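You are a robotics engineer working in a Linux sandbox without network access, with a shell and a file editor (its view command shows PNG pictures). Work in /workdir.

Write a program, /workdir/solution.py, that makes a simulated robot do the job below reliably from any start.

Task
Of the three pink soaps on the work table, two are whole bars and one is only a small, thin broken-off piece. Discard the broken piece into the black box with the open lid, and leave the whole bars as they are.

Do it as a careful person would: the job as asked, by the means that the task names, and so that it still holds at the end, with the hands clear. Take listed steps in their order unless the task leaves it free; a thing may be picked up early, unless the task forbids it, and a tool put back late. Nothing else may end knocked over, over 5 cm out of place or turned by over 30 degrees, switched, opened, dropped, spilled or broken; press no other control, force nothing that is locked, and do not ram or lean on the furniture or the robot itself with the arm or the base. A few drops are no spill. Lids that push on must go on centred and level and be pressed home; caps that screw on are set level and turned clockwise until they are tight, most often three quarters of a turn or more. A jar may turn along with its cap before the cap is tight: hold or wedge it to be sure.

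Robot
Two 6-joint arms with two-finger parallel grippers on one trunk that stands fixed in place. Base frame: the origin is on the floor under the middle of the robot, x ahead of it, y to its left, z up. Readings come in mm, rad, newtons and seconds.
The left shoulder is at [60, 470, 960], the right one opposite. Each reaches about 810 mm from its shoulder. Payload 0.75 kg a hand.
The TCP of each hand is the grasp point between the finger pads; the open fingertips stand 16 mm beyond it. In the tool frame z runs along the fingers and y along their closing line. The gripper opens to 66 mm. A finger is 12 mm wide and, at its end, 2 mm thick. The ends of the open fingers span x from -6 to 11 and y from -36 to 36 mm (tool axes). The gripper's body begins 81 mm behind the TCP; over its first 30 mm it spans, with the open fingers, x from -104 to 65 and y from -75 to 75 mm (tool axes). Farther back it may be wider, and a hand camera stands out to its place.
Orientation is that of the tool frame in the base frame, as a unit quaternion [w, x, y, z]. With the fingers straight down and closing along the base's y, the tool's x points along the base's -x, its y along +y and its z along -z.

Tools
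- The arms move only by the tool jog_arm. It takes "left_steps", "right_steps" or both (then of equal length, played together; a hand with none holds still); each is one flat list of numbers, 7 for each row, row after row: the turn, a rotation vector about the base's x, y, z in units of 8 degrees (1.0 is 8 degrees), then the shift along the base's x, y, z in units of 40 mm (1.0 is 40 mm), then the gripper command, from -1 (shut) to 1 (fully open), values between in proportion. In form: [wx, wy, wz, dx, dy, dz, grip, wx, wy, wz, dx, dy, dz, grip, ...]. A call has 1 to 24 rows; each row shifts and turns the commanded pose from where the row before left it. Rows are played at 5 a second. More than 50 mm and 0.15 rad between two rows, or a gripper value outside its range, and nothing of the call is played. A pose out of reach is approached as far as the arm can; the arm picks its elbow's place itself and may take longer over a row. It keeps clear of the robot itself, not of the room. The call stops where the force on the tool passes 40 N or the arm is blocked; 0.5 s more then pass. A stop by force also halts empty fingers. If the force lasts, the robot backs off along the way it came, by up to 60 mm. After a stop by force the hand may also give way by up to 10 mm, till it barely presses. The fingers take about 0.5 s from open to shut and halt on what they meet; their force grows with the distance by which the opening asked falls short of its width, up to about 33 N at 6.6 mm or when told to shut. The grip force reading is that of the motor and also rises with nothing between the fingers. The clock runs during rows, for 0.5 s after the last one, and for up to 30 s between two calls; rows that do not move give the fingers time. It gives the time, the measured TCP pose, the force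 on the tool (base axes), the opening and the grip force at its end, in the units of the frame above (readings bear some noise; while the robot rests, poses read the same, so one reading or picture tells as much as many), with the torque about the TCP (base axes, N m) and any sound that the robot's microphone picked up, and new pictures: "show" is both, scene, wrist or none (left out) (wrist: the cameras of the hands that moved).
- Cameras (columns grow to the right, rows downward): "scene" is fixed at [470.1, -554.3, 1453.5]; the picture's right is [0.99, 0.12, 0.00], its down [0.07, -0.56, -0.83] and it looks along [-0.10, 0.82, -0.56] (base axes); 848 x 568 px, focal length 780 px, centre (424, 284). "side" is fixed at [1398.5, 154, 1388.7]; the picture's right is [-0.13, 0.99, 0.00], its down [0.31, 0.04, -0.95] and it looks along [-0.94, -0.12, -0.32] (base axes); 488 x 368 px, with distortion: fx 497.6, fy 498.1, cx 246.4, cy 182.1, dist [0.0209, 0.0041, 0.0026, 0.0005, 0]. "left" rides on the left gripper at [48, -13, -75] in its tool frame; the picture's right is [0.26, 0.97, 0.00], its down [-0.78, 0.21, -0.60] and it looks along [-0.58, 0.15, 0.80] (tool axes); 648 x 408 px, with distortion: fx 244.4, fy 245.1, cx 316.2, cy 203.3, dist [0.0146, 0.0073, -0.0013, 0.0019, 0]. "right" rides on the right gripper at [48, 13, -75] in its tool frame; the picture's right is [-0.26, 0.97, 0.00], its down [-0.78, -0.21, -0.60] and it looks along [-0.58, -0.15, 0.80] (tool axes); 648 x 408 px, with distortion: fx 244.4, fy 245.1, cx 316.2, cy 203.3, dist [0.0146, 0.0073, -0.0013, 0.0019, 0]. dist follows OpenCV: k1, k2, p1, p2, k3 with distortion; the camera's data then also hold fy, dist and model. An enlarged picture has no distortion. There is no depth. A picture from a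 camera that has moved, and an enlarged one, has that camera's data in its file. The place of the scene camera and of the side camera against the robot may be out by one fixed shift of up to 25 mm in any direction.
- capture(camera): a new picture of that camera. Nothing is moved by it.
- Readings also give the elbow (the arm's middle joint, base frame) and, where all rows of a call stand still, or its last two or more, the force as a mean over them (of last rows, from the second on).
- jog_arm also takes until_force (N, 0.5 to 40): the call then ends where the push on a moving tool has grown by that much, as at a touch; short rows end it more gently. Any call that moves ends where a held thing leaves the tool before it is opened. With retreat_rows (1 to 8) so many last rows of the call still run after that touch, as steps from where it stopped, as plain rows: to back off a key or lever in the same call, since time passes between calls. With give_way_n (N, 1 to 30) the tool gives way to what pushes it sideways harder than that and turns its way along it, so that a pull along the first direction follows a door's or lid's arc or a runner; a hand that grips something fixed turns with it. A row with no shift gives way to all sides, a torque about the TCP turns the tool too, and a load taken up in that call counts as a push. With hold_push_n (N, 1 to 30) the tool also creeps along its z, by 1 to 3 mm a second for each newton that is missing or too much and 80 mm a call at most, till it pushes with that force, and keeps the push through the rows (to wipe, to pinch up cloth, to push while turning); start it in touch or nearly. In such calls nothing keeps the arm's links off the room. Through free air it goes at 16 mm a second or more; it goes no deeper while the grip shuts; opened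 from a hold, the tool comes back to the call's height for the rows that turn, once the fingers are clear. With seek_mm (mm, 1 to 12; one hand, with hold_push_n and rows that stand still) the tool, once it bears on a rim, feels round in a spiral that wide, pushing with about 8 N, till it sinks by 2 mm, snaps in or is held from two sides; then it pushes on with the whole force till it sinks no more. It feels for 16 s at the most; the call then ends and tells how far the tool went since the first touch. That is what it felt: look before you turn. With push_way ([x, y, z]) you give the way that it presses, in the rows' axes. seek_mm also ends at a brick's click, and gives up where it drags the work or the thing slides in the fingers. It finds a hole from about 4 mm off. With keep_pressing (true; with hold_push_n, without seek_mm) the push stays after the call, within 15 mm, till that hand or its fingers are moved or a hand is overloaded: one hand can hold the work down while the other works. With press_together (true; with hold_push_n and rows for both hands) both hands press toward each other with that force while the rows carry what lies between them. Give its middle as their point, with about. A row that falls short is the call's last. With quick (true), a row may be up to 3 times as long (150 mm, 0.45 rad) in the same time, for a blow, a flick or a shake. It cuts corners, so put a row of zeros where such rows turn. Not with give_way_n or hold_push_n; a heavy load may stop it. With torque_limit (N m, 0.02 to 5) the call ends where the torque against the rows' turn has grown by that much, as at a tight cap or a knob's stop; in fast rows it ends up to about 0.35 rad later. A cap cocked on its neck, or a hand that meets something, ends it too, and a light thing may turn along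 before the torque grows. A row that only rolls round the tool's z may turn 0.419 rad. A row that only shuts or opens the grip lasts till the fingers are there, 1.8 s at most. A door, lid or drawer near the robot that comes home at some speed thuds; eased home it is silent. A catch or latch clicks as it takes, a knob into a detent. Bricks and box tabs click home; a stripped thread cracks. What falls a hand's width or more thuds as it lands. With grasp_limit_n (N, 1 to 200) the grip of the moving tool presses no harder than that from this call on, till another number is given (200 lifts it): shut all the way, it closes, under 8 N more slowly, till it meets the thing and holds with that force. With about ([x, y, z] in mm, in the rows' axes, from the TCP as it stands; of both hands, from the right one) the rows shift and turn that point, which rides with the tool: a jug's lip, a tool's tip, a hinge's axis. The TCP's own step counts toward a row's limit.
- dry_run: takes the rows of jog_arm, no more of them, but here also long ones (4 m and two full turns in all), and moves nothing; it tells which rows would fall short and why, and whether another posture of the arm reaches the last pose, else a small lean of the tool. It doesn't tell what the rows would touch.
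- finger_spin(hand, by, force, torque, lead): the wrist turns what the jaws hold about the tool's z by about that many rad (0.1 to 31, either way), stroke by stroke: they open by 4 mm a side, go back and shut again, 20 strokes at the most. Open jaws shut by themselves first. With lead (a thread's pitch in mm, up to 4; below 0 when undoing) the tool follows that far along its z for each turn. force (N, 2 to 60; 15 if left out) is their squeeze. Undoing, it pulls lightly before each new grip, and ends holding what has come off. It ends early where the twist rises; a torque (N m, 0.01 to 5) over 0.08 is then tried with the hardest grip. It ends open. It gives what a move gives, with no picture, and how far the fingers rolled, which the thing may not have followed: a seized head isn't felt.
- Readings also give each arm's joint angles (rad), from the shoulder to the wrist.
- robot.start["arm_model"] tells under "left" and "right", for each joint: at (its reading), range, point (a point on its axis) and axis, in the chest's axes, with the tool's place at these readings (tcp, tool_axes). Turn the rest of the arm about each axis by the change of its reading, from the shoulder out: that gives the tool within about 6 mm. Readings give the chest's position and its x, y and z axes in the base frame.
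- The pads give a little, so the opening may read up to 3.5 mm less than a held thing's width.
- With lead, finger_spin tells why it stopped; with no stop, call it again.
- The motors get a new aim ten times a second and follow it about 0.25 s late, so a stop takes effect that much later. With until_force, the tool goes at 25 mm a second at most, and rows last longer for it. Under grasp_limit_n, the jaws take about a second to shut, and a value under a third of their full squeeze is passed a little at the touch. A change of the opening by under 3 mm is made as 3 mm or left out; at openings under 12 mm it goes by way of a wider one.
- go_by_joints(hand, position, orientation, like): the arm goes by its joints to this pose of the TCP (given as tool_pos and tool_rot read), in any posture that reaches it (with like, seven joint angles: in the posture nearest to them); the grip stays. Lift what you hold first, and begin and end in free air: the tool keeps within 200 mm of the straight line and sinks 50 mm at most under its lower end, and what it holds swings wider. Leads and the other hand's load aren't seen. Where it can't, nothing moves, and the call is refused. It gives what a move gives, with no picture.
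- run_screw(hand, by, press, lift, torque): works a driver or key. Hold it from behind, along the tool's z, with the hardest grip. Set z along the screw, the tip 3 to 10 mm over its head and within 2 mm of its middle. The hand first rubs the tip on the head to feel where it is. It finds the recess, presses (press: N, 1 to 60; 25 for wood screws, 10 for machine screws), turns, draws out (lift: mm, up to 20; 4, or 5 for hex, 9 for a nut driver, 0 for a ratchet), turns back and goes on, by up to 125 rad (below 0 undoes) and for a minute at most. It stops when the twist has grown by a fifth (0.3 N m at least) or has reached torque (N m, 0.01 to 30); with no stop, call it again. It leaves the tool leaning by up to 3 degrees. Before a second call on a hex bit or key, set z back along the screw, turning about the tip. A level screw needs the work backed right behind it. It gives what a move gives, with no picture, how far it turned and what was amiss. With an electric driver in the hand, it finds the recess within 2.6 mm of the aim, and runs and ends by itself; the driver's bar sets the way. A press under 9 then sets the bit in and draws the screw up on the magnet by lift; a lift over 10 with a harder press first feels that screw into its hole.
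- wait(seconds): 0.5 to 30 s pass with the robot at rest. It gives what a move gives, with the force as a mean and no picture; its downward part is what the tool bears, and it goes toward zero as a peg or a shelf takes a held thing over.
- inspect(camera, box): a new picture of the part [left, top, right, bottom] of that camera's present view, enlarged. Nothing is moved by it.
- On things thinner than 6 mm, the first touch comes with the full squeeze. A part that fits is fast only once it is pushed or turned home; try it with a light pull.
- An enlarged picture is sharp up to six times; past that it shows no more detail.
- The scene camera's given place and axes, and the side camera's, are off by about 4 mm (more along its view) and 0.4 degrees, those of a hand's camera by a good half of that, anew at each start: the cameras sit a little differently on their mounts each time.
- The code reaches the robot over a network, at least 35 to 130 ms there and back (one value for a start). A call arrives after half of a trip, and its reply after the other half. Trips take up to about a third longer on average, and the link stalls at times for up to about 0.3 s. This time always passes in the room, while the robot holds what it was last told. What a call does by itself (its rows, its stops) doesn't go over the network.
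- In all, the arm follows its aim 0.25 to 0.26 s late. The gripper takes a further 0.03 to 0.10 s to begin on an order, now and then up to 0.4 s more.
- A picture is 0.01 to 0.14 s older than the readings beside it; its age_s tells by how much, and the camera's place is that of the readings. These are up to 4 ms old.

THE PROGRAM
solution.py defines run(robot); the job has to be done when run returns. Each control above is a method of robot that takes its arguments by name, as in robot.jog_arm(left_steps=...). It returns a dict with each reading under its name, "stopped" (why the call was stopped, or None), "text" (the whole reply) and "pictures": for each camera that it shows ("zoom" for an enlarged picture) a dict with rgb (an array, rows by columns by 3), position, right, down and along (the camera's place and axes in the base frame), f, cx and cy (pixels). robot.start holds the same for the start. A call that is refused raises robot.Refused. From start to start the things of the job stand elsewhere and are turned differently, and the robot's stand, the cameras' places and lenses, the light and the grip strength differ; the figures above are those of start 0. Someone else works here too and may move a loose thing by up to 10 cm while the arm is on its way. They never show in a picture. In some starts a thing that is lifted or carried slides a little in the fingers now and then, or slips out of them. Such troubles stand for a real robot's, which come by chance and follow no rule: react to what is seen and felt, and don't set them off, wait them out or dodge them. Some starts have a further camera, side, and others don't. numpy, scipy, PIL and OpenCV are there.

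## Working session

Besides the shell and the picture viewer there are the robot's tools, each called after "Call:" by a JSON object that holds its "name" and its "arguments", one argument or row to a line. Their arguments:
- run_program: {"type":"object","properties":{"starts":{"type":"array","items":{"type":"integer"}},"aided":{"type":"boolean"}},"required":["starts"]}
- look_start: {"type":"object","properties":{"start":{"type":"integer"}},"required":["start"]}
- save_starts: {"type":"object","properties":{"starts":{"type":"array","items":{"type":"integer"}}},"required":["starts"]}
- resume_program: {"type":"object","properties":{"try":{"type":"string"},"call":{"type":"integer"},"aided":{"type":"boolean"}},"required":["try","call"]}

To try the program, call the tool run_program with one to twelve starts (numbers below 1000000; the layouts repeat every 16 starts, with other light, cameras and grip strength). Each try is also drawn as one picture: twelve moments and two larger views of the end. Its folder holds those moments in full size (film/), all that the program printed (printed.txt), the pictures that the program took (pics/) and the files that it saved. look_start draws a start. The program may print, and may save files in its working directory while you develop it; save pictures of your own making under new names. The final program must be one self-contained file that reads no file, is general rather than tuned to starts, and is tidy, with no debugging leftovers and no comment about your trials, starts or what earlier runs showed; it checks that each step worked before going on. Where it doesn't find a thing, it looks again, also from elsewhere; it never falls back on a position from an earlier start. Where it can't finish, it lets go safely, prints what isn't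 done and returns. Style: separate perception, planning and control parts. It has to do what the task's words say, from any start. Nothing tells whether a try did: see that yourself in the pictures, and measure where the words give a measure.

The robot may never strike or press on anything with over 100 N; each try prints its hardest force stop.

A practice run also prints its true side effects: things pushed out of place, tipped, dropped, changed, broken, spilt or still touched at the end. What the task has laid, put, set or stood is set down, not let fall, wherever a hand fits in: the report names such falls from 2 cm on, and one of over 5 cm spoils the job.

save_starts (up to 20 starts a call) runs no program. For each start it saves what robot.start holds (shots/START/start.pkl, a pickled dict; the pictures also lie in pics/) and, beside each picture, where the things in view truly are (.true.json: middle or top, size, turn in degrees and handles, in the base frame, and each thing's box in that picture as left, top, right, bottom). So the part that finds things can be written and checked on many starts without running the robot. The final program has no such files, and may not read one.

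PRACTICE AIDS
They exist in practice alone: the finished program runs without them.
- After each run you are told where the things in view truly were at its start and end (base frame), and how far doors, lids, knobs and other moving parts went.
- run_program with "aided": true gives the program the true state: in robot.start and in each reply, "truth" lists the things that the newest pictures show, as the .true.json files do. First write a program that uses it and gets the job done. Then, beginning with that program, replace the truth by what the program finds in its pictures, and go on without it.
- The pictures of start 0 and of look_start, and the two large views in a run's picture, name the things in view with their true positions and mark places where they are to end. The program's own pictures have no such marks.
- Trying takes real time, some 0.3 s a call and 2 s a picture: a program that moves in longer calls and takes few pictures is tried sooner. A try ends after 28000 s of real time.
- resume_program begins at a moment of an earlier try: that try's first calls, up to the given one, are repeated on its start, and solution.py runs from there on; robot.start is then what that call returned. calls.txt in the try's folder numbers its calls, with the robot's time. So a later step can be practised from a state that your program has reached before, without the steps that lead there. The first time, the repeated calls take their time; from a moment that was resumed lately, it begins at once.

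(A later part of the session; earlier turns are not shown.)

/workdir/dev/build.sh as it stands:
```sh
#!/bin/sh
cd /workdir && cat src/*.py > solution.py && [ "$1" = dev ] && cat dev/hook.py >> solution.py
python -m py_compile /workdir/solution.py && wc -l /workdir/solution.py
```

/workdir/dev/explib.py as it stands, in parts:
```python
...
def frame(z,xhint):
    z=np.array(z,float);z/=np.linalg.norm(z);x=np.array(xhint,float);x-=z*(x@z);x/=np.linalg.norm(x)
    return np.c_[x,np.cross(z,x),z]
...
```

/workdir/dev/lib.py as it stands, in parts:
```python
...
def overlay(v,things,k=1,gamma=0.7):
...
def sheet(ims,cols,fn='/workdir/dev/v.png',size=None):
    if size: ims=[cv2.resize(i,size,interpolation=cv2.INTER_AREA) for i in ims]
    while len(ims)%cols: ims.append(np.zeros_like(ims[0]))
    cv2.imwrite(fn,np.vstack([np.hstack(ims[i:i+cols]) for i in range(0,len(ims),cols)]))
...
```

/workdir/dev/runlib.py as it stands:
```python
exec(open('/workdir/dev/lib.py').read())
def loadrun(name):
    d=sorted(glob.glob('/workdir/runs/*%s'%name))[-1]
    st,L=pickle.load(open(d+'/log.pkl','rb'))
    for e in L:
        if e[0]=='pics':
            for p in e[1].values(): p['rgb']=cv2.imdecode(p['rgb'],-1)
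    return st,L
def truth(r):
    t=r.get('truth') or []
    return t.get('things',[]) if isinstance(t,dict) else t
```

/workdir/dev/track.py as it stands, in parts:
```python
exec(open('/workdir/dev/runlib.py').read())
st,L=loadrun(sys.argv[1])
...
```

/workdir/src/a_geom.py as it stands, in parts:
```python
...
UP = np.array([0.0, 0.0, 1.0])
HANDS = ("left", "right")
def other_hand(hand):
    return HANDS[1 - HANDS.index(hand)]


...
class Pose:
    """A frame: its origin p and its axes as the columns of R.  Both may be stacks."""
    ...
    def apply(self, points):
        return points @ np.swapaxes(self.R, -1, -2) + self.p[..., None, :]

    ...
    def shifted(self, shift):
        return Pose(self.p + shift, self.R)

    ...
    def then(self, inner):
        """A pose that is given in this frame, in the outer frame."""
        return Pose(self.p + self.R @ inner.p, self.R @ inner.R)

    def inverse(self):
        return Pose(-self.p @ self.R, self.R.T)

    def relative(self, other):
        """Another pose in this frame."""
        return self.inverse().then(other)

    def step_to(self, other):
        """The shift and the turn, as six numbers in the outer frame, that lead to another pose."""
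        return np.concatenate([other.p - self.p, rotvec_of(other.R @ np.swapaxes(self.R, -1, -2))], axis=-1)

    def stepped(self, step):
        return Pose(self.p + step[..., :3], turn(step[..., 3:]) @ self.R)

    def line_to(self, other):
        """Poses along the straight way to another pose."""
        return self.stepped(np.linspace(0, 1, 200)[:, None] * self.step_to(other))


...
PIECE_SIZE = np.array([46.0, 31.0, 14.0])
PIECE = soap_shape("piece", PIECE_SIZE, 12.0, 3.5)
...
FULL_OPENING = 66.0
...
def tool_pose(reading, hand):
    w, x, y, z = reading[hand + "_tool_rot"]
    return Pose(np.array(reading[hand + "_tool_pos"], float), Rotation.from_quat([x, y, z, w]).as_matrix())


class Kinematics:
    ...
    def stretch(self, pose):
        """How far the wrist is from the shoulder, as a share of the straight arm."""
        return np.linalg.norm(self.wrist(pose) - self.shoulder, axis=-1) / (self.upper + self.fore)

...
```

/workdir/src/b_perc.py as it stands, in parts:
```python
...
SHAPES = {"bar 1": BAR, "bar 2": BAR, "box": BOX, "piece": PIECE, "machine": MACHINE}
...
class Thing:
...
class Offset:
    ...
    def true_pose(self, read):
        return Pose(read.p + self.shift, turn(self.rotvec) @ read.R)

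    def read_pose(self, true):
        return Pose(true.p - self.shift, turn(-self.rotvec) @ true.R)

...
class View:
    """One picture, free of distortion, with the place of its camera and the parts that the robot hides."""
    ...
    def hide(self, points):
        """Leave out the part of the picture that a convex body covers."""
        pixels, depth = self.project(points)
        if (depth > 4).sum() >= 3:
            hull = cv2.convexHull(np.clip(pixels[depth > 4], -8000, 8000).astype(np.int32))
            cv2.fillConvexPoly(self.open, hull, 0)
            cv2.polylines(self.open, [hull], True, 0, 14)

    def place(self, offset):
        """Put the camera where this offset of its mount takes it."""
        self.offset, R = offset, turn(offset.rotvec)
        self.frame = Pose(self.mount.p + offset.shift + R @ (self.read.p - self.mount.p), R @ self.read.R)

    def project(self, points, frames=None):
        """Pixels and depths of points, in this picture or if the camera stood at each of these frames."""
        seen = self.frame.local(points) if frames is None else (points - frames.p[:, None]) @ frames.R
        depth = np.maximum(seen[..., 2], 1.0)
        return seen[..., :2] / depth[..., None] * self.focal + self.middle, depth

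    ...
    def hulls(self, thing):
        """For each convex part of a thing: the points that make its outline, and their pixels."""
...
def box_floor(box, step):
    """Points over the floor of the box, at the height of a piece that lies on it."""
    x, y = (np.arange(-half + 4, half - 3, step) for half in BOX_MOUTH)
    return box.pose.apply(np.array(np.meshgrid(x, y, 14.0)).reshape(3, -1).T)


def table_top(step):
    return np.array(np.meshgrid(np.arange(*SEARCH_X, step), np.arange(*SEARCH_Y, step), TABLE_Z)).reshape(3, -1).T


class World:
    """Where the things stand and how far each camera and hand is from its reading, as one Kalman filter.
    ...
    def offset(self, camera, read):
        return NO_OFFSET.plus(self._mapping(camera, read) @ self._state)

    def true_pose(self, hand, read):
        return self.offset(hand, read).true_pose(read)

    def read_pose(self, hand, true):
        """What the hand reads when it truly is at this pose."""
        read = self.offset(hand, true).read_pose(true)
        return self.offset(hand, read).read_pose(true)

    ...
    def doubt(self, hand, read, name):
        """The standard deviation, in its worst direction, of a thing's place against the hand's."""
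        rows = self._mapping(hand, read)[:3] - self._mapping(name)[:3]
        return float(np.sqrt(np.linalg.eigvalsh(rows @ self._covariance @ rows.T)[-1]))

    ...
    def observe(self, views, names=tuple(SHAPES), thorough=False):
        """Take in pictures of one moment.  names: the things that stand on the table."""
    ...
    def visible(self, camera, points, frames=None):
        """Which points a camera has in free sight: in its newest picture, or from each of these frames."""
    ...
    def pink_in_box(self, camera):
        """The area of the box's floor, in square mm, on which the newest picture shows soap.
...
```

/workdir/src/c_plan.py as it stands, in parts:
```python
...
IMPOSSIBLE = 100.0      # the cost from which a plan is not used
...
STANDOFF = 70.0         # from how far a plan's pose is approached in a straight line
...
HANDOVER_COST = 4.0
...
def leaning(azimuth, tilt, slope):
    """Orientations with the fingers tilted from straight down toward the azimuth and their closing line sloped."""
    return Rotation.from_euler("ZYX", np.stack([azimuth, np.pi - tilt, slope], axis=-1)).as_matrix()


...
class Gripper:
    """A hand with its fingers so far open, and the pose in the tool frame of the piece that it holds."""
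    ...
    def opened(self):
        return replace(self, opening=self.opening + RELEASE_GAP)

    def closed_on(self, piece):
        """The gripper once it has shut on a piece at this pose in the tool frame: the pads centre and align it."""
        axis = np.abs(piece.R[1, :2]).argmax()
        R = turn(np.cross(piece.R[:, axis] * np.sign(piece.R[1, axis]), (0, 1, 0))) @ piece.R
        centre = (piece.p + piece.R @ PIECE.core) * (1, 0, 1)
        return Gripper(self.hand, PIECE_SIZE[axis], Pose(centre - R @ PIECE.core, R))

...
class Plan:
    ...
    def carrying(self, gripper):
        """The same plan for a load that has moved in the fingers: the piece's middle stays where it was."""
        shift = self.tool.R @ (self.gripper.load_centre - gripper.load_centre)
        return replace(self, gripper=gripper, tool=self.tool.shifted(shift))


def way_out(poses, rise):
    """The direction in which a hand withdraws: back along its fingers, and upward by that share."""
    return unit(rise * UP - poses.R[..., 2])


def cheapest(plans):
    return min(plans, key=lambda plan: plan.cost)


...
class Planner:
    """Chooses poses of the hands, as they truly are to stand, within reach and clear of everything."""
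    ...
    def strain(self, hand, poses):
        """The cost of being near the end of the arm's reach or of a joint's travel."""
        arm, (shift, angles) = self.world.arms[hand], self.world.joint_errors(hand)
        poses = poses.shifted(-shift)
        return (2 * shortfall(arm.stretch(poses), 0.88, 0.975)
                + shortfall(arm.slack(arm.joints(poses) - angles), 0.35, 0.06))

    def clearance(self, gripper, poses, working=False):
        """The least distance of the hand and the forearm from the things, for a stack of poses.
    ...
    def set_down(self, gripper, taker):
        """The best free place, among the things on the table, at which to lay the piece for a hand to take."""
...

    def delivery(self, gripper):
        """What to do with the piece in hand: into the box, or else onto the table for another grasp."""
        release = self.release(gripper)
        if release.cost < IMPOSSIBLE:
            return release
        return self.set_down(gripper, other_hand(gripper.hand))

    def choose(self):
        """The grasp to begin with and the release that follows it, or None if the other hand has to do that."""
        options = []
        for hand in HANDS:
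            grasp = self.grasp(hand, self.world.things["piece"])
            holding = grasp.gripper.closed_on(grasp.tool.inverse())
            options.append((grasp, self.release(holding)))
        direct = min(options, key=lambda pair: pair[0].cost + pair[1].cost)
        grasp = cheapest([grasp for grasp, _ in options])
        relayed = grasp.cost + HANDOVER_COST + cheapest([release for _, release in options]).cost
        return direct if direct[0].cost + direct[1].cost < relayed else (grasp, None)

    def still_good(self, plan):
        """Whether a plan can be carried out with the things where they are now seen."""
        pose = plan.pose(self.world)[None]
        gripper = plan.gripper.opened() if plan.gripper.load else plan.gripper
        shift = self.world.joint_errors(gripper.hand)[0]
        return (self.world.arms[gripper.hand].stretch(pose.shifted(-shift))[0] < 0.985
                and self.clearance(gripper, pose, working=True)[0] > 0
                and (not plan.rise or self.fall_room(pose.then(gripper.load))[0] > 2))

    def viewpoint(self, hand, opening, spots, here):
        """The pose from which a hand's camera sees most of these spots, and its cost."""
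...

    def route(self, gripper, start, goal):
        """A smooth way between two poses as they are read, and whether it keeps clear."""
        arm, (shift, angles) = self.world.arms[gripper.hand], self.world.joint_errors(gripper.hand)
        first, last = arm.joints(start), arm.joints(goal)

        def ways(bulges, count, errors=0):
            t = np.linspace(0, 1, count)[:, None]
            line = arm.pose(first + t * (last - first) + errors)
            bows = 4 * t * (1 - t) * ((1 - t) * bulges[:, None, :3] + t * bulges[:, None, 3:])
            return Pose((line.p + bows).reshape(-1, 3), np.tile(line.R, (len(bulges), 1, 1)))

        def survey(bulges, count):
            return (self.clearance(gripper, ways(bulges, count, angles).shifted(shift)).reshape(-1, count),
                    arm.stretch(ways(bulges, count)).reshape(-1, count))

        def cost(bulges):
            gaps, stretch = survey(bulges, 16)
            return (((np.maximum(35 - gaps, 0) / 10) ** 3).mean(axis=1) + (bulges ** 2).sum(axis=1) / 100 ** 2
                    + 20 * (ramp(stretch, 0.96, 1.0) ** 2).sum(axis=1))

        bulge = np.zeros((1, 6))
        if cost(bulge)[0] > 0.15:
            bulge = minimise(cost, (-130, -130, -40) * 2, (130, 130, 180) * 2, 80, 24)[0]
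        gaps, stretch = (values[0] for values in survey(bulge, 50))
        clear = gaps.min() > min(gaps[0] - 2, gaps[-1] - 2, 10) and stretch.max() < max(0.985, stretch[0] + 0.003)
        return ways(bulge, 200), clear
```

```bash
cd /workdir && cat > dev/ed.py <<'E'
def edit(p,*pairs):
    p='/workdir/'+p
    s=open(p).read()
    for a,b in pairs:
        assert a in s,(p,a)
        s=s.replace(a,b,1)
    open(p,'w').write(s)
def between(p,a,b,new):
    p='/workdir/'+p
    s=open(p).read(); i=s.index(a); j=s.index(b,i) if b else len(s)
    open(p,'w').write(s[:i]+new+s[j:])
E
python - <<'E'
exec(open('/workdir/dev/ed.py').read())
between('src/c_plan.py','    def delivery(','    def still_good','''    def choose(self):
        """The grasp to begin with, at the cost of the whole job, and its release (None: the other hand's)."""
        grasps = [self.grasp(hand, self.world.things["piece"]) for hand in HANDS]
        releases = [self.release(grasp.gripper.closed_on(grasp.tool.inverse())) for grasp in grasps]
        options = [(replace(grasp, cost=grasp.cost + release.cost), release)
                   for grasp, release in zip(grasps, releases)]
        first = cheapest(grasps)
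        options.append((replace(first, cost=first.cost + HANDOVER_COST + cheapest(releases).cost), None))
        return min(options, key=lambda option: option[0].cost)

''')
edit('src/c_plan.py',('''    def route(self''','''    def escape(self, gripper, here):
        """The best pose to draw back to in a straight line from a tight place."""
        ends = [here.shifted(STANDOFF * way_out(here, rise)) for rise in (0.6, 0.0, 1.5, 6.0)]

        def cost(end):
            gaps = self.clearance(gripper, here.line_to(end)[20::35], working=True)
            return min(self.strain(gripper.hand, end[None])[0], 10) - np.sqrt(np.maximum(gaps, 0)).sum() \\
                - 0.1 * min(end.p[2] - here.p[2], 50)

        return min(ends, key=cost)

    def route(self'''))
E
cat > src/d_ctrl.py <<'E'

# ======================================================================================
# Control
# ======================================================================================

ROW_UNITS = np.array([40.0] * 3 + [np.radians(8)] * 3)
FAST, CARRY, SLOW = 0.9, 0.7, 0.25      # the longest row, in the units of a row
LIFT_LEAD = 22.0                        # by how much the aim has to lead a rising hand, against friction


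class Setback(Exception):
    """A step did not work."""


class Arms:
    """Moves the arms, and keeps the newest readings and what each hand was last told."""

    def __init__(self, robot, world):
        self.robot, self.world, self.reading = robot, world, robot.start
        self.aim = {hand: self.read(hand) for hand in HANDS}
        self.grip = {hand: 2 * min(self.opening(hand) / FULL_OPENING, 1.0) - 1 for hand in HANDS}

    def read(self, hand):
        return tool_pose(self.reading, hand)

    def pose(self, hand):
        return self.world.true_pose(hand, self.read(hand))

    def opening(self, hand):
        return self.reading[hand + "_gripper_width"]

    def _jog(self, steps, show="none"):
        """Play rows of shifts and turns, given for each hand that takes part."""
        rows = {hand + "_steps": np.c_[np.roll(step / ROW_UNITS, 3, axis=1), np.full(len(step), self.grip[hand])]
                .ravel().tolist() for hand, step in steps.items()}
        try:
            self.reading = self.robot.jog_arm(show=show, **rows)
        except self.robot.Refused as refusal:
            raise Setback(f"a move was refused ({refusal})") from refusal
        for hand, step in steps.items():
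            for row in step:
                self.aim[hand] = self.aim[hand].stepped(row)
            if self.reading["stopped"] or np.linalg.norm(self.aim[hand].p - self.read(hand).p) > 60:
                self.aim[hand] = self.read(hand)
        if self.reading["stopped"]:
            raise Setback(f"the arm stopped ({self.reading['stopped']})")

    def _lead(self, hand, path, pace):
        """Lead the hand's aim along a dense path that begins at it, starting and ending gently."""
        steps = path[:-1].step_to(path[1:]) / ROW_UNITS
        lengths = np.maximum(np.linalg.norm(steps[:, :3], axis=1), np.linalg.norm(steps[:, 3:], axis=1))
        done = np.r_[0, np.cumsum(lengths + 1e-9)]
        rows = max(2, np.ceil(1.3 * done[-1] / pace))
        calls = int(np.ceil(rows / 23))
        speeds = np.minimum(np.sin(np.linspace(0, np.pi, int(np.ceil(rows / calls)) + 2)[1:-1]), 0.6)
        for call in range(calls):
            marks = (call + np.r_[0, np.cumsum(speeds)] / speeds.sum()) / calls * done[-1]
            stops = path[np.abs(done - marks[:, None]).argmin(axis=1)]
            self._jog({hand: np.vstack([stops[:-1].step_to(stops[1:]), np.zeros(6)])})

    def follow(self, hand, path, pace):
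        """Move along a dense path of poses as they are read, which begins where the hand is."""
        lag = self.read(hand).step_to(self.aim[hand])
        leads = [np.clip(lag[2], 0, LIFT_LEAD)]
        for rise in np.diff(path.p[:, 2]):
            leads.append(np.clip(leads[-1] + 3 * rise, 0, LIFT_LEAD))
        lag[2] -= leads[0]
        self._lead(hand, path.stepped(np.linspace(1, 0, len(leads))[:, None] * lag).shifted(np.outer(leads, UP)), pace)

    def settle(self, hand, goal, tolerance, press=np.inf):
        """Bring the hand straight to a true pose, making up for friction.  Returns whether it had to move.

        press: how much farther down it is told to go if it stays above the goal.
        """
        goal = self.world.read_pose(hand, goal)
        lowest = self.aim[hand].p[2] + min(goal.p[2] - self.read(hand).p[2], 0) - press
        for attempt in range(7):
            miss = self.read(hand).step_to(goal)
            miss[2] = max(miss[2], lowest - self.aim[hand].p[2])
            if np.linalg.norm(miss[:3]) < tolerance and np.linalg.norm(miss[3:]) < 0.015 * tolerance:
                return attempt > 0
            self._lead(hand, self.aim[hand].line_to(self.aim[hand].stepped(miss)), SLOW)
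        return True

    def set_opening(self, hand, opening):
        self.grip[hand] = float(np.clip(2 * opening / FULL_OPENING - 1, -1, 1))
        self._jog({hand: np.zeros((3, 6))})

    def pictures(self, cameras):
        """New pictures of these cameras, of which one at least is a hand's, with the robot at rest."""
        hands = [camera for camera in cameras if camera in HANDS]
        self._jog({hand: np.zeros((1, 6)) for hand in hands}, "wrist")
        return {camera: (self.reading if camera in hands else self.robot.capture(camera=camera))["pictures"][camera]
                for camera in cameras}
E
cat > src/e_job.py <<'E'

# ======================================================================================
# The job
# ======================================================================================

ROUNDS = 14
EMPTY = 6.0      # an opening under which shut fingers hold nothing
LOOKOUTS = {"left": Pose(np.array([270.0, 310, 1140]), leaning(-0.6, 0.25, 0.0)),
            "right": Pose(np.array([270.0, -310, 1140]), leaning(0.9, 0.25, 0.0))}


class Job:
    """Find the piece, pick it up, let it into the box and see it there; after a setback, go on from what is seen."""

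    def __init__(self, robot):
        self.world = World(robot.start)
        self.planner = Planner(self.world)
        self.arms = Arms(robot, self.world)
        self.fixed = [camera for camera in robot.start["pictures"] if camera not in HANDS]
        self.held = None          # the gripper that holds the piece
        self.lifted = False       # whether the piece has ever left the table
        self.parked = set()
        self.hand = None          # the hand that worked last

    # ---- looking ----

    def take_in(self, pictures, thorough):
        views = {camera: self.world.view(camera, picture, self.arms.reading) for camera, picture in pictures.items()}
        if self.held:
            hand = self.held.hand
            load, sight = fit_load(views[hand], self.held.load, self.world.rng)
            if sight > 0.2:
                self.held = replace(self.held, load=load)
            for view in views.values():
                view.hide(self.arms.pose(hand).then(self.held.load).apply(PIECE.hulls[0]))
        self.world.observe(list(views.values()), [name for name in SHAPES if not (self.held and name == "piece")],
                           thorough)

    def look(self, *cameras, thorough=False):
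        pictures = self.arms.pictures(cameras)
        if self.lost_hold():
            raise Setback("the piece slipped out of the fingers")
        self.take_in(pictures, thorough)

    def lost_hold(self):
        lost = self.held is not None and self.arms.opening(self.held.hand) < EMPTY
        if lost:
            self.held = None
        return lost

    def search(self, spots, found, tries):
        """Look at these spots from one place after another until found() holds."""
        for _ in range(tries):
            for hand in HANDS:
                spots = spots[~self.world.visible(hand, spots)[0]]
            if found() or not len(spots):
                break
            options = {hand: self.planner.viewpoint(hand, self.arms.opening(hand), spots, self.arms.pose(hand))
                       for hand in HANDS}
            hand = min(HANDS, key=lambda name: options[name][0])
            if options[hand][0] >= IMPOSSIBLE:
                break
            self.take_turn(hand)
            self.travel(hand, options[hand][1])
            self.look("scene", hand, thorough=True)
        return found()

    def survey(self):
        """Look over the table with every camera, and from further places while something is missing."""
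        for hand in HANDS:
            self.park(hand)
        self.look(*self.fixed, *HANDS, thorough=True)
        self.search(table_top(45), lambda: len(self.world.things) == len(SHAPES), 4)

    def seen_in_box(self):
        return "box" in self.world.things and self.world.pink_in_box(self.hand) > 200

    def piece_on_table(self):
        return "box" in self.world.things and max(self.world.sight(camera, "piece") for camera in ("scene", self.hand)) > 0.3

    def discarded(self):
        """Find the piece.  True if it lies in the box, False if on the table."""
        if self.hand:
            self.back_out(self.hand)
            self.arms.set_opening(self.hand, FULL_OPENING)
            self.look("scene", self.hand, thorough=True)
            if self.piece_on_table():
                return False
        if self.lifted and "box" in self.world.things:
            if self.search(box_floor(self.world.things["box"], 10), self.seen_in_box, 3):
                return True
        self.survey()
        for name in ("box", "piece"):
            if name not in self.world.things:
                raise Setback(f"the {name} is nowhere to be seen")
        return False

    # ---- moving ----

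    def gripper(self, hand):
        return self.held if self.held and self.held.hand == hand else Gripper(hand, self.arms.opening(hand))

    def back_out(self, hand):
        """Draw a hand straight back if it is close to anything."""
        here = self.arms.pose(hand)
        if self.planner.clearance(self.gripper(hand), here[None])[0] < 18:
            goal = self.world.read_pose(hand, self.planner.escape(self.gripper(hand), here))
            self.arms.follow(hand, self.arms.read(hand).line_to(goal), 2 * SLOW)

    def travel(self, hand, goal):
        self.parked.discard(hand)
        path, clear = self.planner.route(self.gripper(hand), self.arms.read(hand), self.world.read_pose(hand, goal))
        if not clear:
            raise Setback(f"the {hand} hand has no clear way")
        self.arms.follow(hand, path, CARRY if self.held else FAST)

    def park(self, hand):
        if hand not in self.parked:
            self.back_out(hand)
            self.travel(hand, LOOKOUTS[hand])
            self.parked.add(hand)

    def take_turn(self, hand):
        """Give one hand the room over the table."""
        self.park(other_hand(hand))
        self.back_out(hand)
        self.hand = hand

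    def approach(self, plan, tolerance):
        """Bring the hand to a plan's pose in stages, and correct it after each by what its camera shows."""
        hand, goal = plan.gripper.hand, plan.pose(self.world)
        self.travel(hand, plan.pose(self.world, STANDOFF))
        moved = True
        for back in (STANDOFF, 32, 12, 0, 0, 0):
            if moved:
                self.look("scene", hand)
            if plan.target not in self.world.things:
                raise Setback(f"the {plan.target} is no longer where it was")
            change = goal.step_to(plan.pose(self.world))
            if np.linalg.norm(change[:3]) > 15 or np.linalg.norm(change[3:]) > 0.3:
                raise Setback(f"the {plan.target} is no longer where it was")
            plan = plan.carrying(self.held) if self.held else plan
            goal = plan.pose(self.world)
            if not self.planner.still_good(plan):
                raise Setback("there is less room than was planned for")
            moved = self.arms.settle(hand, plan.pose(self.world, back), tolerance + back / 14, np.inf if back else 3.0)
            if not moved and not back:
                break
        if np.linalg.norm(goal.p - self.arms.pose(hand).p) > 2.5 * tolerance:
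            raise Setback(f"the {hand} hand did not get to its place")

    # ---- the steps ----

    def pick(self, grasp):
        hand = grasp.gripper.hand
        self.take_turn(hand)
        self.arms.set_opening(hand, grasp.gripper.opening)
        self.approach(grasp, 2.0)
        holding = grasp.gripper.closed_on(self.arms.pose(hand).relative(self.world.things["piece"].pose))
        self.arms.set_opening(hand, 0.0)
        if not 10 < self.arms.opening(hand) < PIECE_SIZE[0] + 3:
            self.arms.set_opening(hand, grasp.gripper.opening)
            raise Setback("the fingers did not close on the piece")
        self.held, self.lifted = replace(holding, opening=self.arms.opening(hand) + 1.5), True
        self.back_out(hand)
        self.look("scene", hand)

    def let_go(self, plan):
        self.approach(plan, 2.5)
        self.arms.set_opening(self.held.hand, self.held.opened().opening)
        self.held = None

    def work(self):
        """One round of the job.  Returns whether it is done."""
        if self.held:
            self.back_out(self.hand)
            self.look("scene", self.hand, thorough=True)
            if "box" not in self.world.things:
                self.survey()
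            release = self.planner.release(self.held)
        elif self.discarded():
            return True
        else:
            grasp, release = self.planner.choose()
            if grasp.cost >= IMPOSSIBLE:
                self.hand = None
                raise Setback("no hand can get at both the piece and the box")
            self.pick(grasp)
        if release and release.cost < IMPOSSIBLE:
            self.let_go(release.carrying(self.held))
        else:
            self.let_go(self.planner.set_down(self.held, other_hand(self.hand)))
        return False

    def run(self):
        pictures = self.arms.reading["pictures"]
        self.take_in({camera: pictures[camera] for camera in self.fixed}, True)
        self.take_in(pictures, True)
        done = False
        for _ in range(ROUNDS):
            try:
                done = self.work()
            except Setback as setback:
                print(f"Setback: {setback}.")
                self.lost_hold()
            if done:
                break
        for hand in HANDS:
            self.park(hand)
        print("Done: the broken piece lies in the box." if done else "Not done: the piece was not seen in the box.")


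def run(robot):
    Job(robot).run()
E
cat > dev/hook.py <<'E'

# ---- development logging ----
import pickle as _pickle, time as _time, traceback as _tb
_LOG = []
_NOTES = []
_S = {}
np.set_printoptions(precision=1, suppress=True, linewidth=200)
def _note(*a):
    _NOTES.append("%6.1f " % _S.get("t", 0) + " ".join(("%.2f" % x) if isinstance(x, float) else str(x) for x in a))
_jog0, _obs0, _run0 = Arms._jog, World.observe, run
def _jog(self, steps, show="none"):
    try:
        _jog0(self, steps, show)
    finally:
        _S["t"] = self.reading["time_s"]; _S["arms"] = self
        _LOG.append(("jog", {h: s.copy() for h, s in steps.items()}, {h: (a.p, a.R) for h, a in self.aim.items()},
                     {k: v for k, v in self.reading.items() if k != "pictures"},
                     {h: (self.pose(h).p, self.pose(h).R) for h in HANDS}))
Arms._jog = _jog
_pic0 = Arms.pictures
def _pictures(self, cameras):
    out = _pic0(self, cameras)
    _S["k"] = _S.get("k", 0) + 1
    _LOG.append(("pics", {c: {**p, "rgb": cv2.imencode(".png", np.ascontiguousarray(p["rgb"]))[1]} for c, p in out.items()},
                 {k: v for k, v in self.reading.items() if k != "pictures"}))
    return out
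Arms.pictures = _pictures
def _observe(self, views, names=tuple(SHAPES), thorough=False):
    t0 = _time.process_time(); before = dict(self.things)
    _obs0(self, views, names, thorough)
    job = _S["job"]
    _LOG.append(("obs", [(v.camera, v.frame.p, v.frame.R, v.offset.shift, v.offset.rotvec, np.packbits(v.open)) for v in views],
                 {n: (t.p.copy(), t.yaw) for n, t in self.things.items()}, list(names), thorough, _time.process_time() - t0,
                 job.held and (job.held.hand, job.held.load.p, job.held.load.R), {h: (job.arms.pose(h).p, job.arms.pose(h).R) for h in HANDS}))
    h = [v for v in views if v.camera in HANDS]
    _note("look", _S.get("k", 0), "".join(v.camera[0] for v in views), "T" if thorough else "-", "%.1fs" % (_time.process_time() - t0),
          "new", [n for n, t in self.things.items() if before.get(n) is not t], "gone", [n for n in before if n not in self.things],
          " ".join("%s:%s" % (n[0] + n[-1], "/".join("%.2f" % self.sight(v.camera, n) for v in views)) for n in ("piece", "box", "machine") if n in self.things),
          "doubt", " ".join("%.1f" % self.doubt(v.camera, v.mount, n) for v in h for n in ("piece", "box") if n in self.things))
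World.observe = _observe
def _wrap(cls, name, show):
    f = getattr(cls, name)
    def g(*a, **k):
        t0 = _time.process_time(); out = f(*a, **k)
        _note(name, "%.1fs" % (_time.process_time() - t0), *show(a, out)); return out
    setattr(cls, name, g)
def _plan(a, p):
    P = p.pose(a[0].world); h = p.gripper.hand
    return (h, "cost", p.cost, "open %.0f tilt %.0f" % (p.gripper.opening, np.degrees(np.arccos(-P.R[2, 2]))), "cam", "up" if P.R[2, 0] > 0 else "down", "rel", p.tool.p,
            "str", float(a[0].world.arms[h].stretch(P)), "clr", float(a[0].clearance(p.gripper, P[None], True)[0]))
for _n in ("grasp", "release", "set_down"): _wrap(Planner, _n, _plan)
_wrap(Planner, "choose", lambda a, o: (o[0].gripper.hand, o[0].cost, "direct" if o[1] else "RELAY"))
_wrap(Planner, "viewpoint", lambda a, o: (a[1], len(a[3]), o[0], o[1].p))
_wrap(Planner, "route", lambda a, o: (a[1].hand, o[1], "len %.0f" % np.linalg.norm(np.diff(o[0].p, axis=0), axis=1).sum(), "clr", float(a[0].clearance(a[1], Pose(np.array([a[0].world.true_pose(a[1].hand, o[0][i]).p for i in range(0, 200, 8)]), np.array([a[0].world.true_pose(a[1].hand, o[0][i]).R for i in range(0, 200, 8)]))).min())))
_wrap(World, "pink_in_box", lambda a, o: (a[1], o, "of", 4 * int(a[0].visible(a[1], box_floor(a[0].things["box"], 2.0)).sum())))
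_wrap(Arms, "settle", lambda a, o: (o, "miss", a[0].pose(a[1]).step_to(a[2]) * [1, 1, 1, 57, 57, 57], "F", np.array(a[0].reading[a[1] + "_force"])))
_wrap(Arms, "set_opening", lambda a, o: (a[1], float(a[2]), float(a[0].opening(a[1]))))
_fl0 = fit_load
def fit_load(view, load, rng):
    out = _fl0(view, load, rng)
    _note("load", out[0].p + out[0].R @ PIECE.core, "turned", np.degrees(load.step_to(out[0])[3:]), "sight", out[1]); return out
_init0 = Job.__init__
def _init(self, robot):
    _init0(self, robot); _S["job"] = self
Job.__init__ = _init
_print0 = print
def print(*a):
    _note("PRINT", *a); _print0("[%.0f s]" % _S.get("t", 0), *a)
def run(robot):
    try:
        _run0(robot)
    except Exception:
        print(_tb.format_exc()[-900:])
    finally:
        _pickle.dump((robot.start, _LOG), open("log.pkl", "wb"))
        open("notes.txt", "w").write("\n".join(_NOTES) + "\n")
E
cat > dev/show.py <<'E'
exec(open('/workdir/dev/runlib.py').read())
st,L=loadrun(sys.argv[1]); cams=sys.argv[2].split(','); sel=eval(sys.argv[3]) if len(sys.argv)>3 else None
ims=[];k=0
for i,e in enumerate(L):
    if e[0]!='pics': continue
    k+=1
    if sel is not None and k not in sel: continue
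    o=L[i+1] if i+1<len(L) and L[i+1][0]=='obs' else None
    for c,p in e[1].items():
        if c not in cams: continue
        v=View(c,p,e[2]); th=[]
        if o:
            for vc,fp,fR,sh,rv,op in o[1]:
                if vc==c:
                    v.frame=Pose(fp,fR); th=[Thing(SHAPES[n],pp,y) for n,(pp,y) in o[2].items()]
                    v.open=np.unpackbits(op)[:v.open.size].reshape(v.open.shape)
        im=overlay(v,th)
        if o and o[6]:
            px=v.project(Pose(*o[7][o[6][0]]).then(Pose(*o[6][1:])).apply(PIECE.hulls[0]))[0]
            cv2.polylines(im,[cv2.convexHull(np.round(px*16).astype(np.int32))],True,(0,0,255),1,cv2.LINE_AA,4)
        im=cv2.resize(im,(648,408),interpolation=cv2.INTER_AREA)
        cv2.putText(im,'%d %s t=%.0f'%(k,c,e[2]['time_s']),(4,16),0,0.55,(0,255,255),2); ims.append(im)
sheet(ims,3 if len(ims)>4 else 2)
E
dev/build.sh dev
```

```text
1481 /workdir/solution.py
```

Call:
{"name": "run_program", "arguments": {
  "starts": [0,13],
  "aided": true
}}

```text
start 0: the program ran to its end; ended at 90 s after 49 calls; force stops 0; side effects: none; picture: runs/007_start0/film.png
truly, at the start (base frame, mm): soap end middle [385.0, 154.0, 847.0], turned -123.0 degrees; cotton pad box middle [570.0, -34.0, 891.0], turned 24.0 degrees; soap bar middle [400.0, 230.0, 858.0], turned 90.0 degrees; soap bar middle [400.0, -20.0, 858.0], turned 160.0 degrees; cotton pad box lid middle [561.0, -13.0, 984.0], turned to 80.0 degrees (shut 0.0, open 80.0); sewing machine crank middle [630.0, 267.0, 1040.0], turned to -0.0 degrees (shut 0.0, open 360.0); sewing machine stitch length dial middle [570.0, 335.0, 950.0], turned to 0.0 degrees (shut 0.0, open 120.0)
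truly, at the end (base frame, mm): soap end middle [582.0, -33.0, 859.0], turned 126.0 degrees; cotton pad box middle [570.0, -34.0, 891.0], turned 24.0 degrees; soap bar middle [400.0, 230.0, 858.0], turned 90.0 degrees; sewing machine stitch length dial middle [570.0, 335.0, 950.0], turned to 0.0 degrees (shut 0.0, open 120.0); sewing machine crank middle [630.0, 267.0, 1040.0], turned to -0.0 degrees (shut 0.0, open 360.0); linen napkin middle [519.0, -379.0, 852.0], its own corners [[659.0, -508.0, 853.0], [649.0, -248.0, 853.0], [386.0, -254.0, 853.0], [396.0, -514.0, 853.0]], 100% lying open; soap bar middle [400.0, -20.0, 858.0], turned 160.0 degrees
truly, parts that move: cotton pad box lid turns from 0 (shut) to 80 (open) degrees: 80 at the start, 80 to 80 on the way, 80 at the end; sewing machine crank turns from 0 (shut) to 360 (open) degrees: -0 at the start, -0 to -0 on the way, -0 at the end; sewing machine stitch length dial turns from 0 (shut) to 120 (open) degrees: 0 at the start, 0 to 0 on the way, 0 at the end; work table notions top drawer slides from 0 (shut) to 350 (open) mm: 0 at the start, 0 to 0 on the way, 0 at the end
[90 s] Done: the broken piece lies in the box.

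start 13: the program ran to its end; ended at 135 s after 70 calls; force stops 0; side effects: none; picture: runs/007_start13/film.png
truly, at the start (base frame, mm): soap end middle [424.0, 28.0, 847.0], turned -154.0 degrees; cotton pad box middle [525.0, 34.0, 891.0], turned 112.0 degrees; cotton pad box lid middle [504.0, 25.0, 984.0], turned to 80.0 degrees (shut 0.0, open 80.0); soap bar middle [400.0, -70.0, 858.0], turned 160.0 degrees; soap bar middle [400.0, 180.0, 858.0], turned 90.0 degrees; sewing machine crank middle [630.0, 217.0, 1040.0], turned to -0.0 degrees (shut 0.0, open 360.0); sewing machine stitch length dial middle [570.0, 285.0, 950.0], turned to 0.0 degrees (shut 0.0, open 120.0)
truly, at the end (base frame, mm): soap end middle [518.0, 28.0, 851.0], turned -69.0 degrees; cotton pad box middle [525.0, 34.0, 891.0], turned 112.0 degrees; soap bar middle [400.0, 180.0, 858.0], turned 90.0 degrees; sewing machine stitch length dial middle [570.0, 285.0, 950.0], turned to 0.0 degrees (shut 0.0, open 120.0); sewing machine crank middle [630.0, 217.0, 1040.0], turned to -0.0 degrees (shut 0.0, open 360.0); soap bar middle [400.0, -70.0, 858.0], turned 160.0 degrees; cotton pad box lid middle [503.0, 25.0, 984.0], turned to 80.0 degrees (shut 0.0, open 80.0); linen napkin middle [519.0, -429.0, 852.0], its own corners [[659.0, -558.0, 853.0], [649.0, -298.0, 853.0], [386.0, -304.0, 853.0], [396.0, -564.0, 853.0]], 100% lying open; thread spool middle [370.0, 620.0, 865.0], turned 90.0 degrees; presser foot middle [634.0, 536.0, 1060.0], slid to 0.0 (shut 0.0, open 25.0); needle bar middle [612.0, 536.0, 955.0], slid to 0.0 (shut 0.0, open 22.0)
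truly, parts that move: cotton pad box lid turns from 0 (shut) to 80 (open) degrees: 80 at the start, 80 to 80 on the way, 80 at the end; sewing machine crank turns from 0 (shut) to 360 (open) degrees: -0 at the start, -0 to -0 on the way, -0 at the end; sewing machine stitch length dial turns from 0 (shut) to 120 (open) degrees: 0 at the start, 0 to 0 on the way, 0 at the end; presser foot slides from 0 (shut) to 25 (open) mm: 0 at the start, 0 to 0 on the way, 0 at the end; work table notions top drawer slides from 0 (shut) to 350 (open) mm: 0 at the start, 0 to 0 on the way, 0 at the end; needle bar slides from 0 (shut) to 22 (open) mm: 0 at the start, 0 to 0 on the way, 0 at the end
[34 s] Setback: the piece is no longer where it was.
[135 s] Done: the broken piece lies in the box.
```

```bash
cd /workdir; cut -c1-170 runs/007_start0/notes.txt; echo; cut -c1-170 runs/007_start13/notes.txt; python dev/show.py 13 left,right
```

```text
   0.0 look 0 ss T 2.8s new ['bar 1', 'box', 'machine'] gone [] bx:0.95/-0.00 me:0.20/-0.05 doubt 
   0.0 look 0 srls T 5.4s new ['machine', 'bar 2', 'piece'] gone [] pe:0.20/0.50/0.85/0.98 bx:0.95/0.54/0.00/0.00 me:0.26/0.00/-0.01/0.05 doubt 5.8 5.8 8.4 8.5
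   0.0 route 0.0s left True len 139 clr 40.00
  10.6 route 0.2s right True len 279 clr 40.00
  14.8 look 1 sslr T 5.9s new ['machine'] gone [] pe:0.57/0.98/0.87/0.00 bx:0.95/0.06/0.67/0.64 me:0.28/0.12/0.27/0.36 doubt 5.1 5.4 5.3 5.2
  14.8 grasp 0.9s left cost 0.73 open 66 tilt 7 cam down rel [ 0.  -0.1 18.4] str 0.78 clr 11.78
  14.8 grasp 0.2s right cost 2.70 open 66 tilt 47 cam down rel [-0.7 11.4 18.9] str 0.91 clr 11.87
  14.8 release 2.8s left cost 4.00 open 46 tilt 78 cam up rel [ -2.5  11.4 203.9] str 0.90 clr 14.29
  14.8 release 1.6s right cost 1.68 open 46 tilt 68 cam up rel [-19.3 -23.2 125.9] str 0.90 clr 13.27
  14.8 choose 5.4s right 4.37 direct
  27.6 set_opening 0.0s right 66.00 66.10
  27.6 route 0.0s right True len 518 clr 40.00
  32.9 look 2 sr - 0.2s new [] gone [] pe:0.36/0.42 bx:0.95/0.00 me:0.32/0.30 doubt 2.0 2.4
  32.9 settle 0.0s False miss [-6.3  2.2  1.   0.4 -0.8  0.6] F [ -7.4 -13.2   2.1]
  35.1 settle 0.0s True miss [ 1.9  0.1 -0.5 -0.1 -0.1 -0.1] F [ -8.2 -19.6   2.2]
  35.8 look 3 sr - 0.2s new [] gone [] pe:0.00/0.32 bx:0.95/0.00 me:0.32/0.22 doubt 1.4 2.1
  37.6 settle 0.0s True miss [ 1.4 -0.5  0.7  0.1  0.1 -0.5] F [-10.2 -21.1   2.2]
  38.4 look 4 sr - 0.2s new [] gone [] pe:0.00/0.20 bx:0.95/0.00 me:0.34/0.15 doubt 1.1 2.0
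  39.9 settle 0.0s True miss [ 1.4  0.2  1.3  0.2 -0.1 -0.1] F [-10.9 -19.9   3.4]
  40.7 look 5 sr - 0.2s new [] gone [] pe:0.00/0.09 bx:0.95/0.00 me:0.32/0.12 doubt 1.0 2.0
  40.7 settle 0.0s False miss [ 1.2  0.6  1.1  0.1 -0.1 -0.6] F [ -9.6 -19.7   3.6]
  42.4 set_opening 0.0s right 0.00 44.80
  45.2 load [-1.6  0.4 17. ] turned [-0.4 -0.9  0.1] sight 0.44
  45.2 look 6 sr - 0.1s new [] gone ['piece'] bx:0.95/0.00 me:0.32/0.18 doubt 2.1
  45.2 route 0.8s right True len 334 clr 24.97
  56.7 load [-1.9  2.  18.2] turned [-0.8 -3.6 -2.5] sight 0.63
  56.7 look 7 sr - 0.2s new [] gone [] bx:0.17/0.09 me:0.35/0.14 doubt 2.7
  58.4 settle 0.0s True miss [ 0.2 -0.8 -4.7 -0.2 -0.1 -0.2] F [3.9 1.7 4.9]
  59.2 load [-1.9  2.4 18.2] turned [-0.1 -0.4 -0.8] sight 0.62
  59.2 look 8 sr - 0.2s new [] gone [] bx:0.32/0.28 me:0.35/0.10 doubt 2.0
  62.7 settle 0.0s True miss [-0.6  0.6  1.7 -0.   0.1 -0. ] F [-15.4  -6.8   0.1]
  63.5 load [-1.6  2.5 18. ] turned [ 0.2  0.4 -0.3] sight 0.65
  63.5 look 9 sr - 0.1s new [] gone [] bx:0.39/0.36 me:0.35/0.06 doubt 1.0
  65.2 settle 0.0s True miss [ 0.8 -0.7 -0.3 -0.1  0.1 -0.5] F [-18.3  -9.8   1.4]
  66.0 load [-1.5  2.5 17.7] turned [ 0.2  0.7 -0.1] sight 0.67
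  66.0 look 10 sr - 0.2s new [] gone [] bx:0.39/0.26 me:0.35/0.04 doubt 0.8
  67.5 settle 0.0s True miss [-1.4  0.4 -1.5 -0.1  0.6  0.1] F [ 1.9 -0.9  3.3]
  68.3 load [-1.5  2.7 17.7] turned [-0.1  0.3  0.1] sight 0.65
  68.3 look 11 sr - 0.2s new [] gone [] bx:0.39/0.18 me:0.36/0.05 doubt 0.7
  68.3 settle 0.0s False miss [-1.5 -0.  -1.2 -0.3  0.6  0.1] F [0.9 0.1 4.5]
  70.0 set_opening 0.0s right 58.30 57.70
  73.4 set_opening 0.0s right 66.00 65.80
  74.2 look 12 sr T 2.3s new ['piece'] gone [] pe:0.18/0.23 bx:0.32/0.38 me:0.35/0.07 doubt 4.4 1.2
  74.2 pink_in_box 0.0s right 112.00 of 952
  74.2 viewpoint 0.2s left 41 5.49 [ 422.8  139.  1142.8]
  74.2 viewpoint 0.2s right 41 0.17 [ 562.5  -39.3 1068.2]
  74.2 route 0.5s right True len 115 clr 31.13
  80.1 look 13 sr T 1.9s new [] gone [] pe:0.00/0.41 bx:0.39/0.89 me:0.16/0.34 doubt 4.2 1.0
  80.1 pink_in_box 0.0s right 356.00 of 4408
  80.1 pink_in_box 0.0s right 356.00 of 4408
  80.1 route 0.0s right True len 419 clr 40.00
  90.2 PRINT Done: the broken piece lies in the box.

   0.0 look 0 ss T 2.2s new ['bar 1', 'box', 'piece'] gone [] pe:0.44/0.14 bx:0.39/0.26 doubt 
   0.0 look 0 srls T 4.9s new ['piece', 'bar 2', 'machine'] gone [] pe:0.94/0.00/0.51/0.98 bx:0.38/0.47/0.12/0.37 me:0.14/0.00/0.09/0.01 doubt 6.0 6.1 7.5 7.5
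   0.0 route 0.0s left True len 142 clr 40.00
   9.6 route 0.0s right True len 234 clr 40.00
  13.2 look 1 sslr T 5.0s new [] gone [] pe:0.91/0.87/0.00/0.98 bx:0.39/0.36/0.53/0.69 me:0.15/0.01/0.26/0.26 doubt 4.7 4.7 4.5 4.6
  13.2 grasp 1.2s left cost 0.99 open 51 tilt 31 cam down rel [ 5.3  0.8 20. ] str 0.78 clr 9.57
  13.2 grasp 0.7s right cost 1.64 open 66 tilt 21 cam up rel [ 0.2  4.5 19.1] str 0.91 clr 10.36
  13.2 release 2.7s left cost 3.64 open 31 tilt 60 cam up rel [ 13.9   5.  202.2] str 0.89 clr 14.88
  13.2 release 1.3s right cost 3.62 open 46 tilt 61 cam down rel [ -3.2   3.2 202.1] str 0.89 clr 14.47
  13.2 choose 5.8s left 4.64 direct
  25.8 set_opening 0.0s left 51.00 51.00
  25.8 route 0.0s left True len 365 clr 40.00
  30.3 look 2 sl - 1.0s new [] gone [] pe:0.90/0.97 bx:0.37/0.45 me:0.15/0.00 doubt 1.5 1.6
  32.7 settle 0.0s True miss [ 1.1  1.3  1.3 -0.1 -0.1  0.5] F [-10.6  10.3   1. ]
  33.6 look 3 sl - 1.2s new [] gone ['piece'] bx:0.37/0.39 me:0.14/0.00 doubt 1.4
  33.6 PRINT Setback: the piece is no longer where it was.
  36.5 set_opening 0.0s left 66.00 66.10
  37.3 look 4 sl T 1.7s new [] gone [] bx:0.37/0.45 me:0.14/0.00 doubt 1.2
  37.3 route 0.0s left True len 369 clr 36.91
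  44.1 look 5 sslr T 4.9s new ['piece'] gone [] pe:0.99/0.94/0.77/0.00 bx:0.39/0.38/0.56/0.68 me:0.14/0.01/0.34/0.28 doubt 3.6 3.7 4.0 4.0
  44.1 grasp 0.6s left cost 0.00 open 51 tilt 1 cam up rel [-1.7 -0.  17.6] str 0.83 clr 27.38
  44.1 grasp 0.8s right cost 1.13 open 51 tilt 27 cam down rel [-5.1  1.1 20.2] str 0.91 clr 12.83
  44.1 release 2.9s left cost 4.02 open 31 tilt 79 cam down rel [ -2.2   3.5 208.1] str 0.89 clr 14.54
  44.1 release 1.9s right cost 3.58 open 31 tilt 58 cam up rel [-14.3   5.4 200.5] str 0.89 clr 14.72
  44.1 choose 6.3s left 4.02 direct
  57.1 set_opening 0.0s left 51.00 51.00
  57.1 route 0.0s left True len 359 clr 40.00
  61.4 look 6 sl - 0.8s new [] gone [] pe:0.77/1.00 bx:0.38/0.11 me:0.14/0.00 doubt 1.0 1.3
  63.7 settle 0.0s True miss [ 0.7  0.7  0.3 -0.  -0.3  0.1] F [-9.8 12.1 -1. ]
  64.6 look 7 sl - 0.7s new [] gone [] pe:0.73/1.00 bx:0.37/0.00 me:0.14/0.00 doubt 0.9 1.2
  68.6 settle 0.0s True miss [ 0.5  0.1  0.7  0.2  0.2 -0.1] F [ 2.6 -3.9  6.4]
  69.5 look 8 sl - 0.7s new [] gone [] pe:0.29/1.00 bx:0.38/0.00 me:0.14/0.00 doubt 0.7 1.2
  71.9 settle 0.0s True miss [-0.7 -0.6 -1.3 -0.  -0.1  0.4] F [ 3.1 -5.3  6.1]
  72.7 look 9 sl - 0.7s new [] gone [] pe:0.19/1.00 bx:0.38/0.00 me:0.14/0.00 doubt 0.6 1.1
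  77.4 settle 0.0s True miss [-1.8 -0.4  0.2 -0.   0.2  0.1] F [ 4.2 -2.6  6.3]
  78.3 look 10 sl - 0.7s new [] gone [] pe:0.00/1.00 bx:0.38/0.00 me:0.14/0.00 doubt 0.5 1.1
  78.3 settle 0.0s False miss [-1.8 -0.6 -0.1 -0.   0.2  0.2] F [ 4.  -3.2  5.9]
  80.8 set_opening 0.0s left 0.00 30.20
  83.9 load [ 1.5 -1.6 10.3] turned [ 0.8  2.3 -1. ] sight 0.54
  83.9 look 11 sl - 0.7s new [] gone ['piece'] bx:0.38/0.00 me:0.14/0.00 doubt 1.3
  83.9 route 0.6s left True len 236 clr 37.69
  93.3 load [ 1.6 -0.7  8.9] turned [-0.8 -1.9 -0.2] sight 0.52
  93.3 look 12 sl - 0.6s new [] gone [] bx:0.38/0.00 me:0.14/0.03 doubt 3.8
  95.8 settle 0.0s True miss [ 0.8  0.5 -0.9  0.1  0.1  0.1] F [ 2.6 -2.9  6. ]
  96.6 load [ 1.2 -0.3  8.9] turned [-0.2 -3.4 -0.5] sight 0.50
  96.6 look 13 sl - 0.8s new [] gone [] bx:0.38/0.00 me:0.14/0.06 doubt 3.8
 100.9 settle 0.0s True miss [-0.1  1.2 -0.4  0.2  0.3 -0. ] F [-11.8  20.7  -2.4]
 101.7 load [ 1.6 -0.3  8.5] turned [ 0.1 -4.  -0.9] sight 0.54
 101.7 look 14 sl - 0.7s new [] gone [] bx:0.10/0.23 me:0.14/0.06 doubt 1.6
 104.4 settle 0.0s True miss [ 0.6 -1.1 -0.   0.2 -0.2  0.1] F [-13.6  20.7  -1.2]
 105.4 load [1.3 0.1 7.9] turned [-0.3 -2.4 -1.3] sight 0.48
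 105.4 look 15 sl - 0.7s new [] gone [] bx:0.02/0.22 me:0.14/0.09 doubt 1.0
 107.6 settle 0.0s True miss [ 0.5 -0.6  0.3  0.  -0.1 -0.2] F [-13.3  20.8  -1.6]
 108.4 load [1.5 0.2 8.3] turned [-0.  -1.  -0.9] sight 0.46
 108.4 look 16 sl - 0.6s new [] gone [] bx:-0.00/0.19 me:0.14/0.07 doubt 0.7
 108.4 settle 0.0s False miss [-0.2 -0.2 -0.  -0.  -0.1 -0.3] F [-13.5  19.7  -2. ]
 110.5 set_opening 0.0s left 43.70 44.10
 114.0 set_opening 0.0s left 66.00 66.10
 114.8 look 17 sl T 1.2s new [] gone [] bx:0.36/0.00 me:0.14/0.05 doubt 1.4
 114.8 pink_in_box 0.0s left 0.00 of 0
 114.8 viewpoint 0.4s left 48 0.69 [ 513.7   24.5 1090.4]
 114.8 viewpoint 0.2s right 48 1.26 [ 556.5   25.6 1064.2]
 114.8 route 0.5s left True len 167 clr 26.87
 125.8 look 18 sl T 1.6s new [] gone [] bx:0.38/0.08 me:0.14/0.02 doubt 1.7
 125.8 pink_in_box 0.0s left 728.00 of 4256
 125.8 pink_in_box 0.0s left 728.00 of 4256
 125.8 route 0.0s left True len 380 clr 40.00
 135.3 PRINT Done: the broken piece lies in the box.
```

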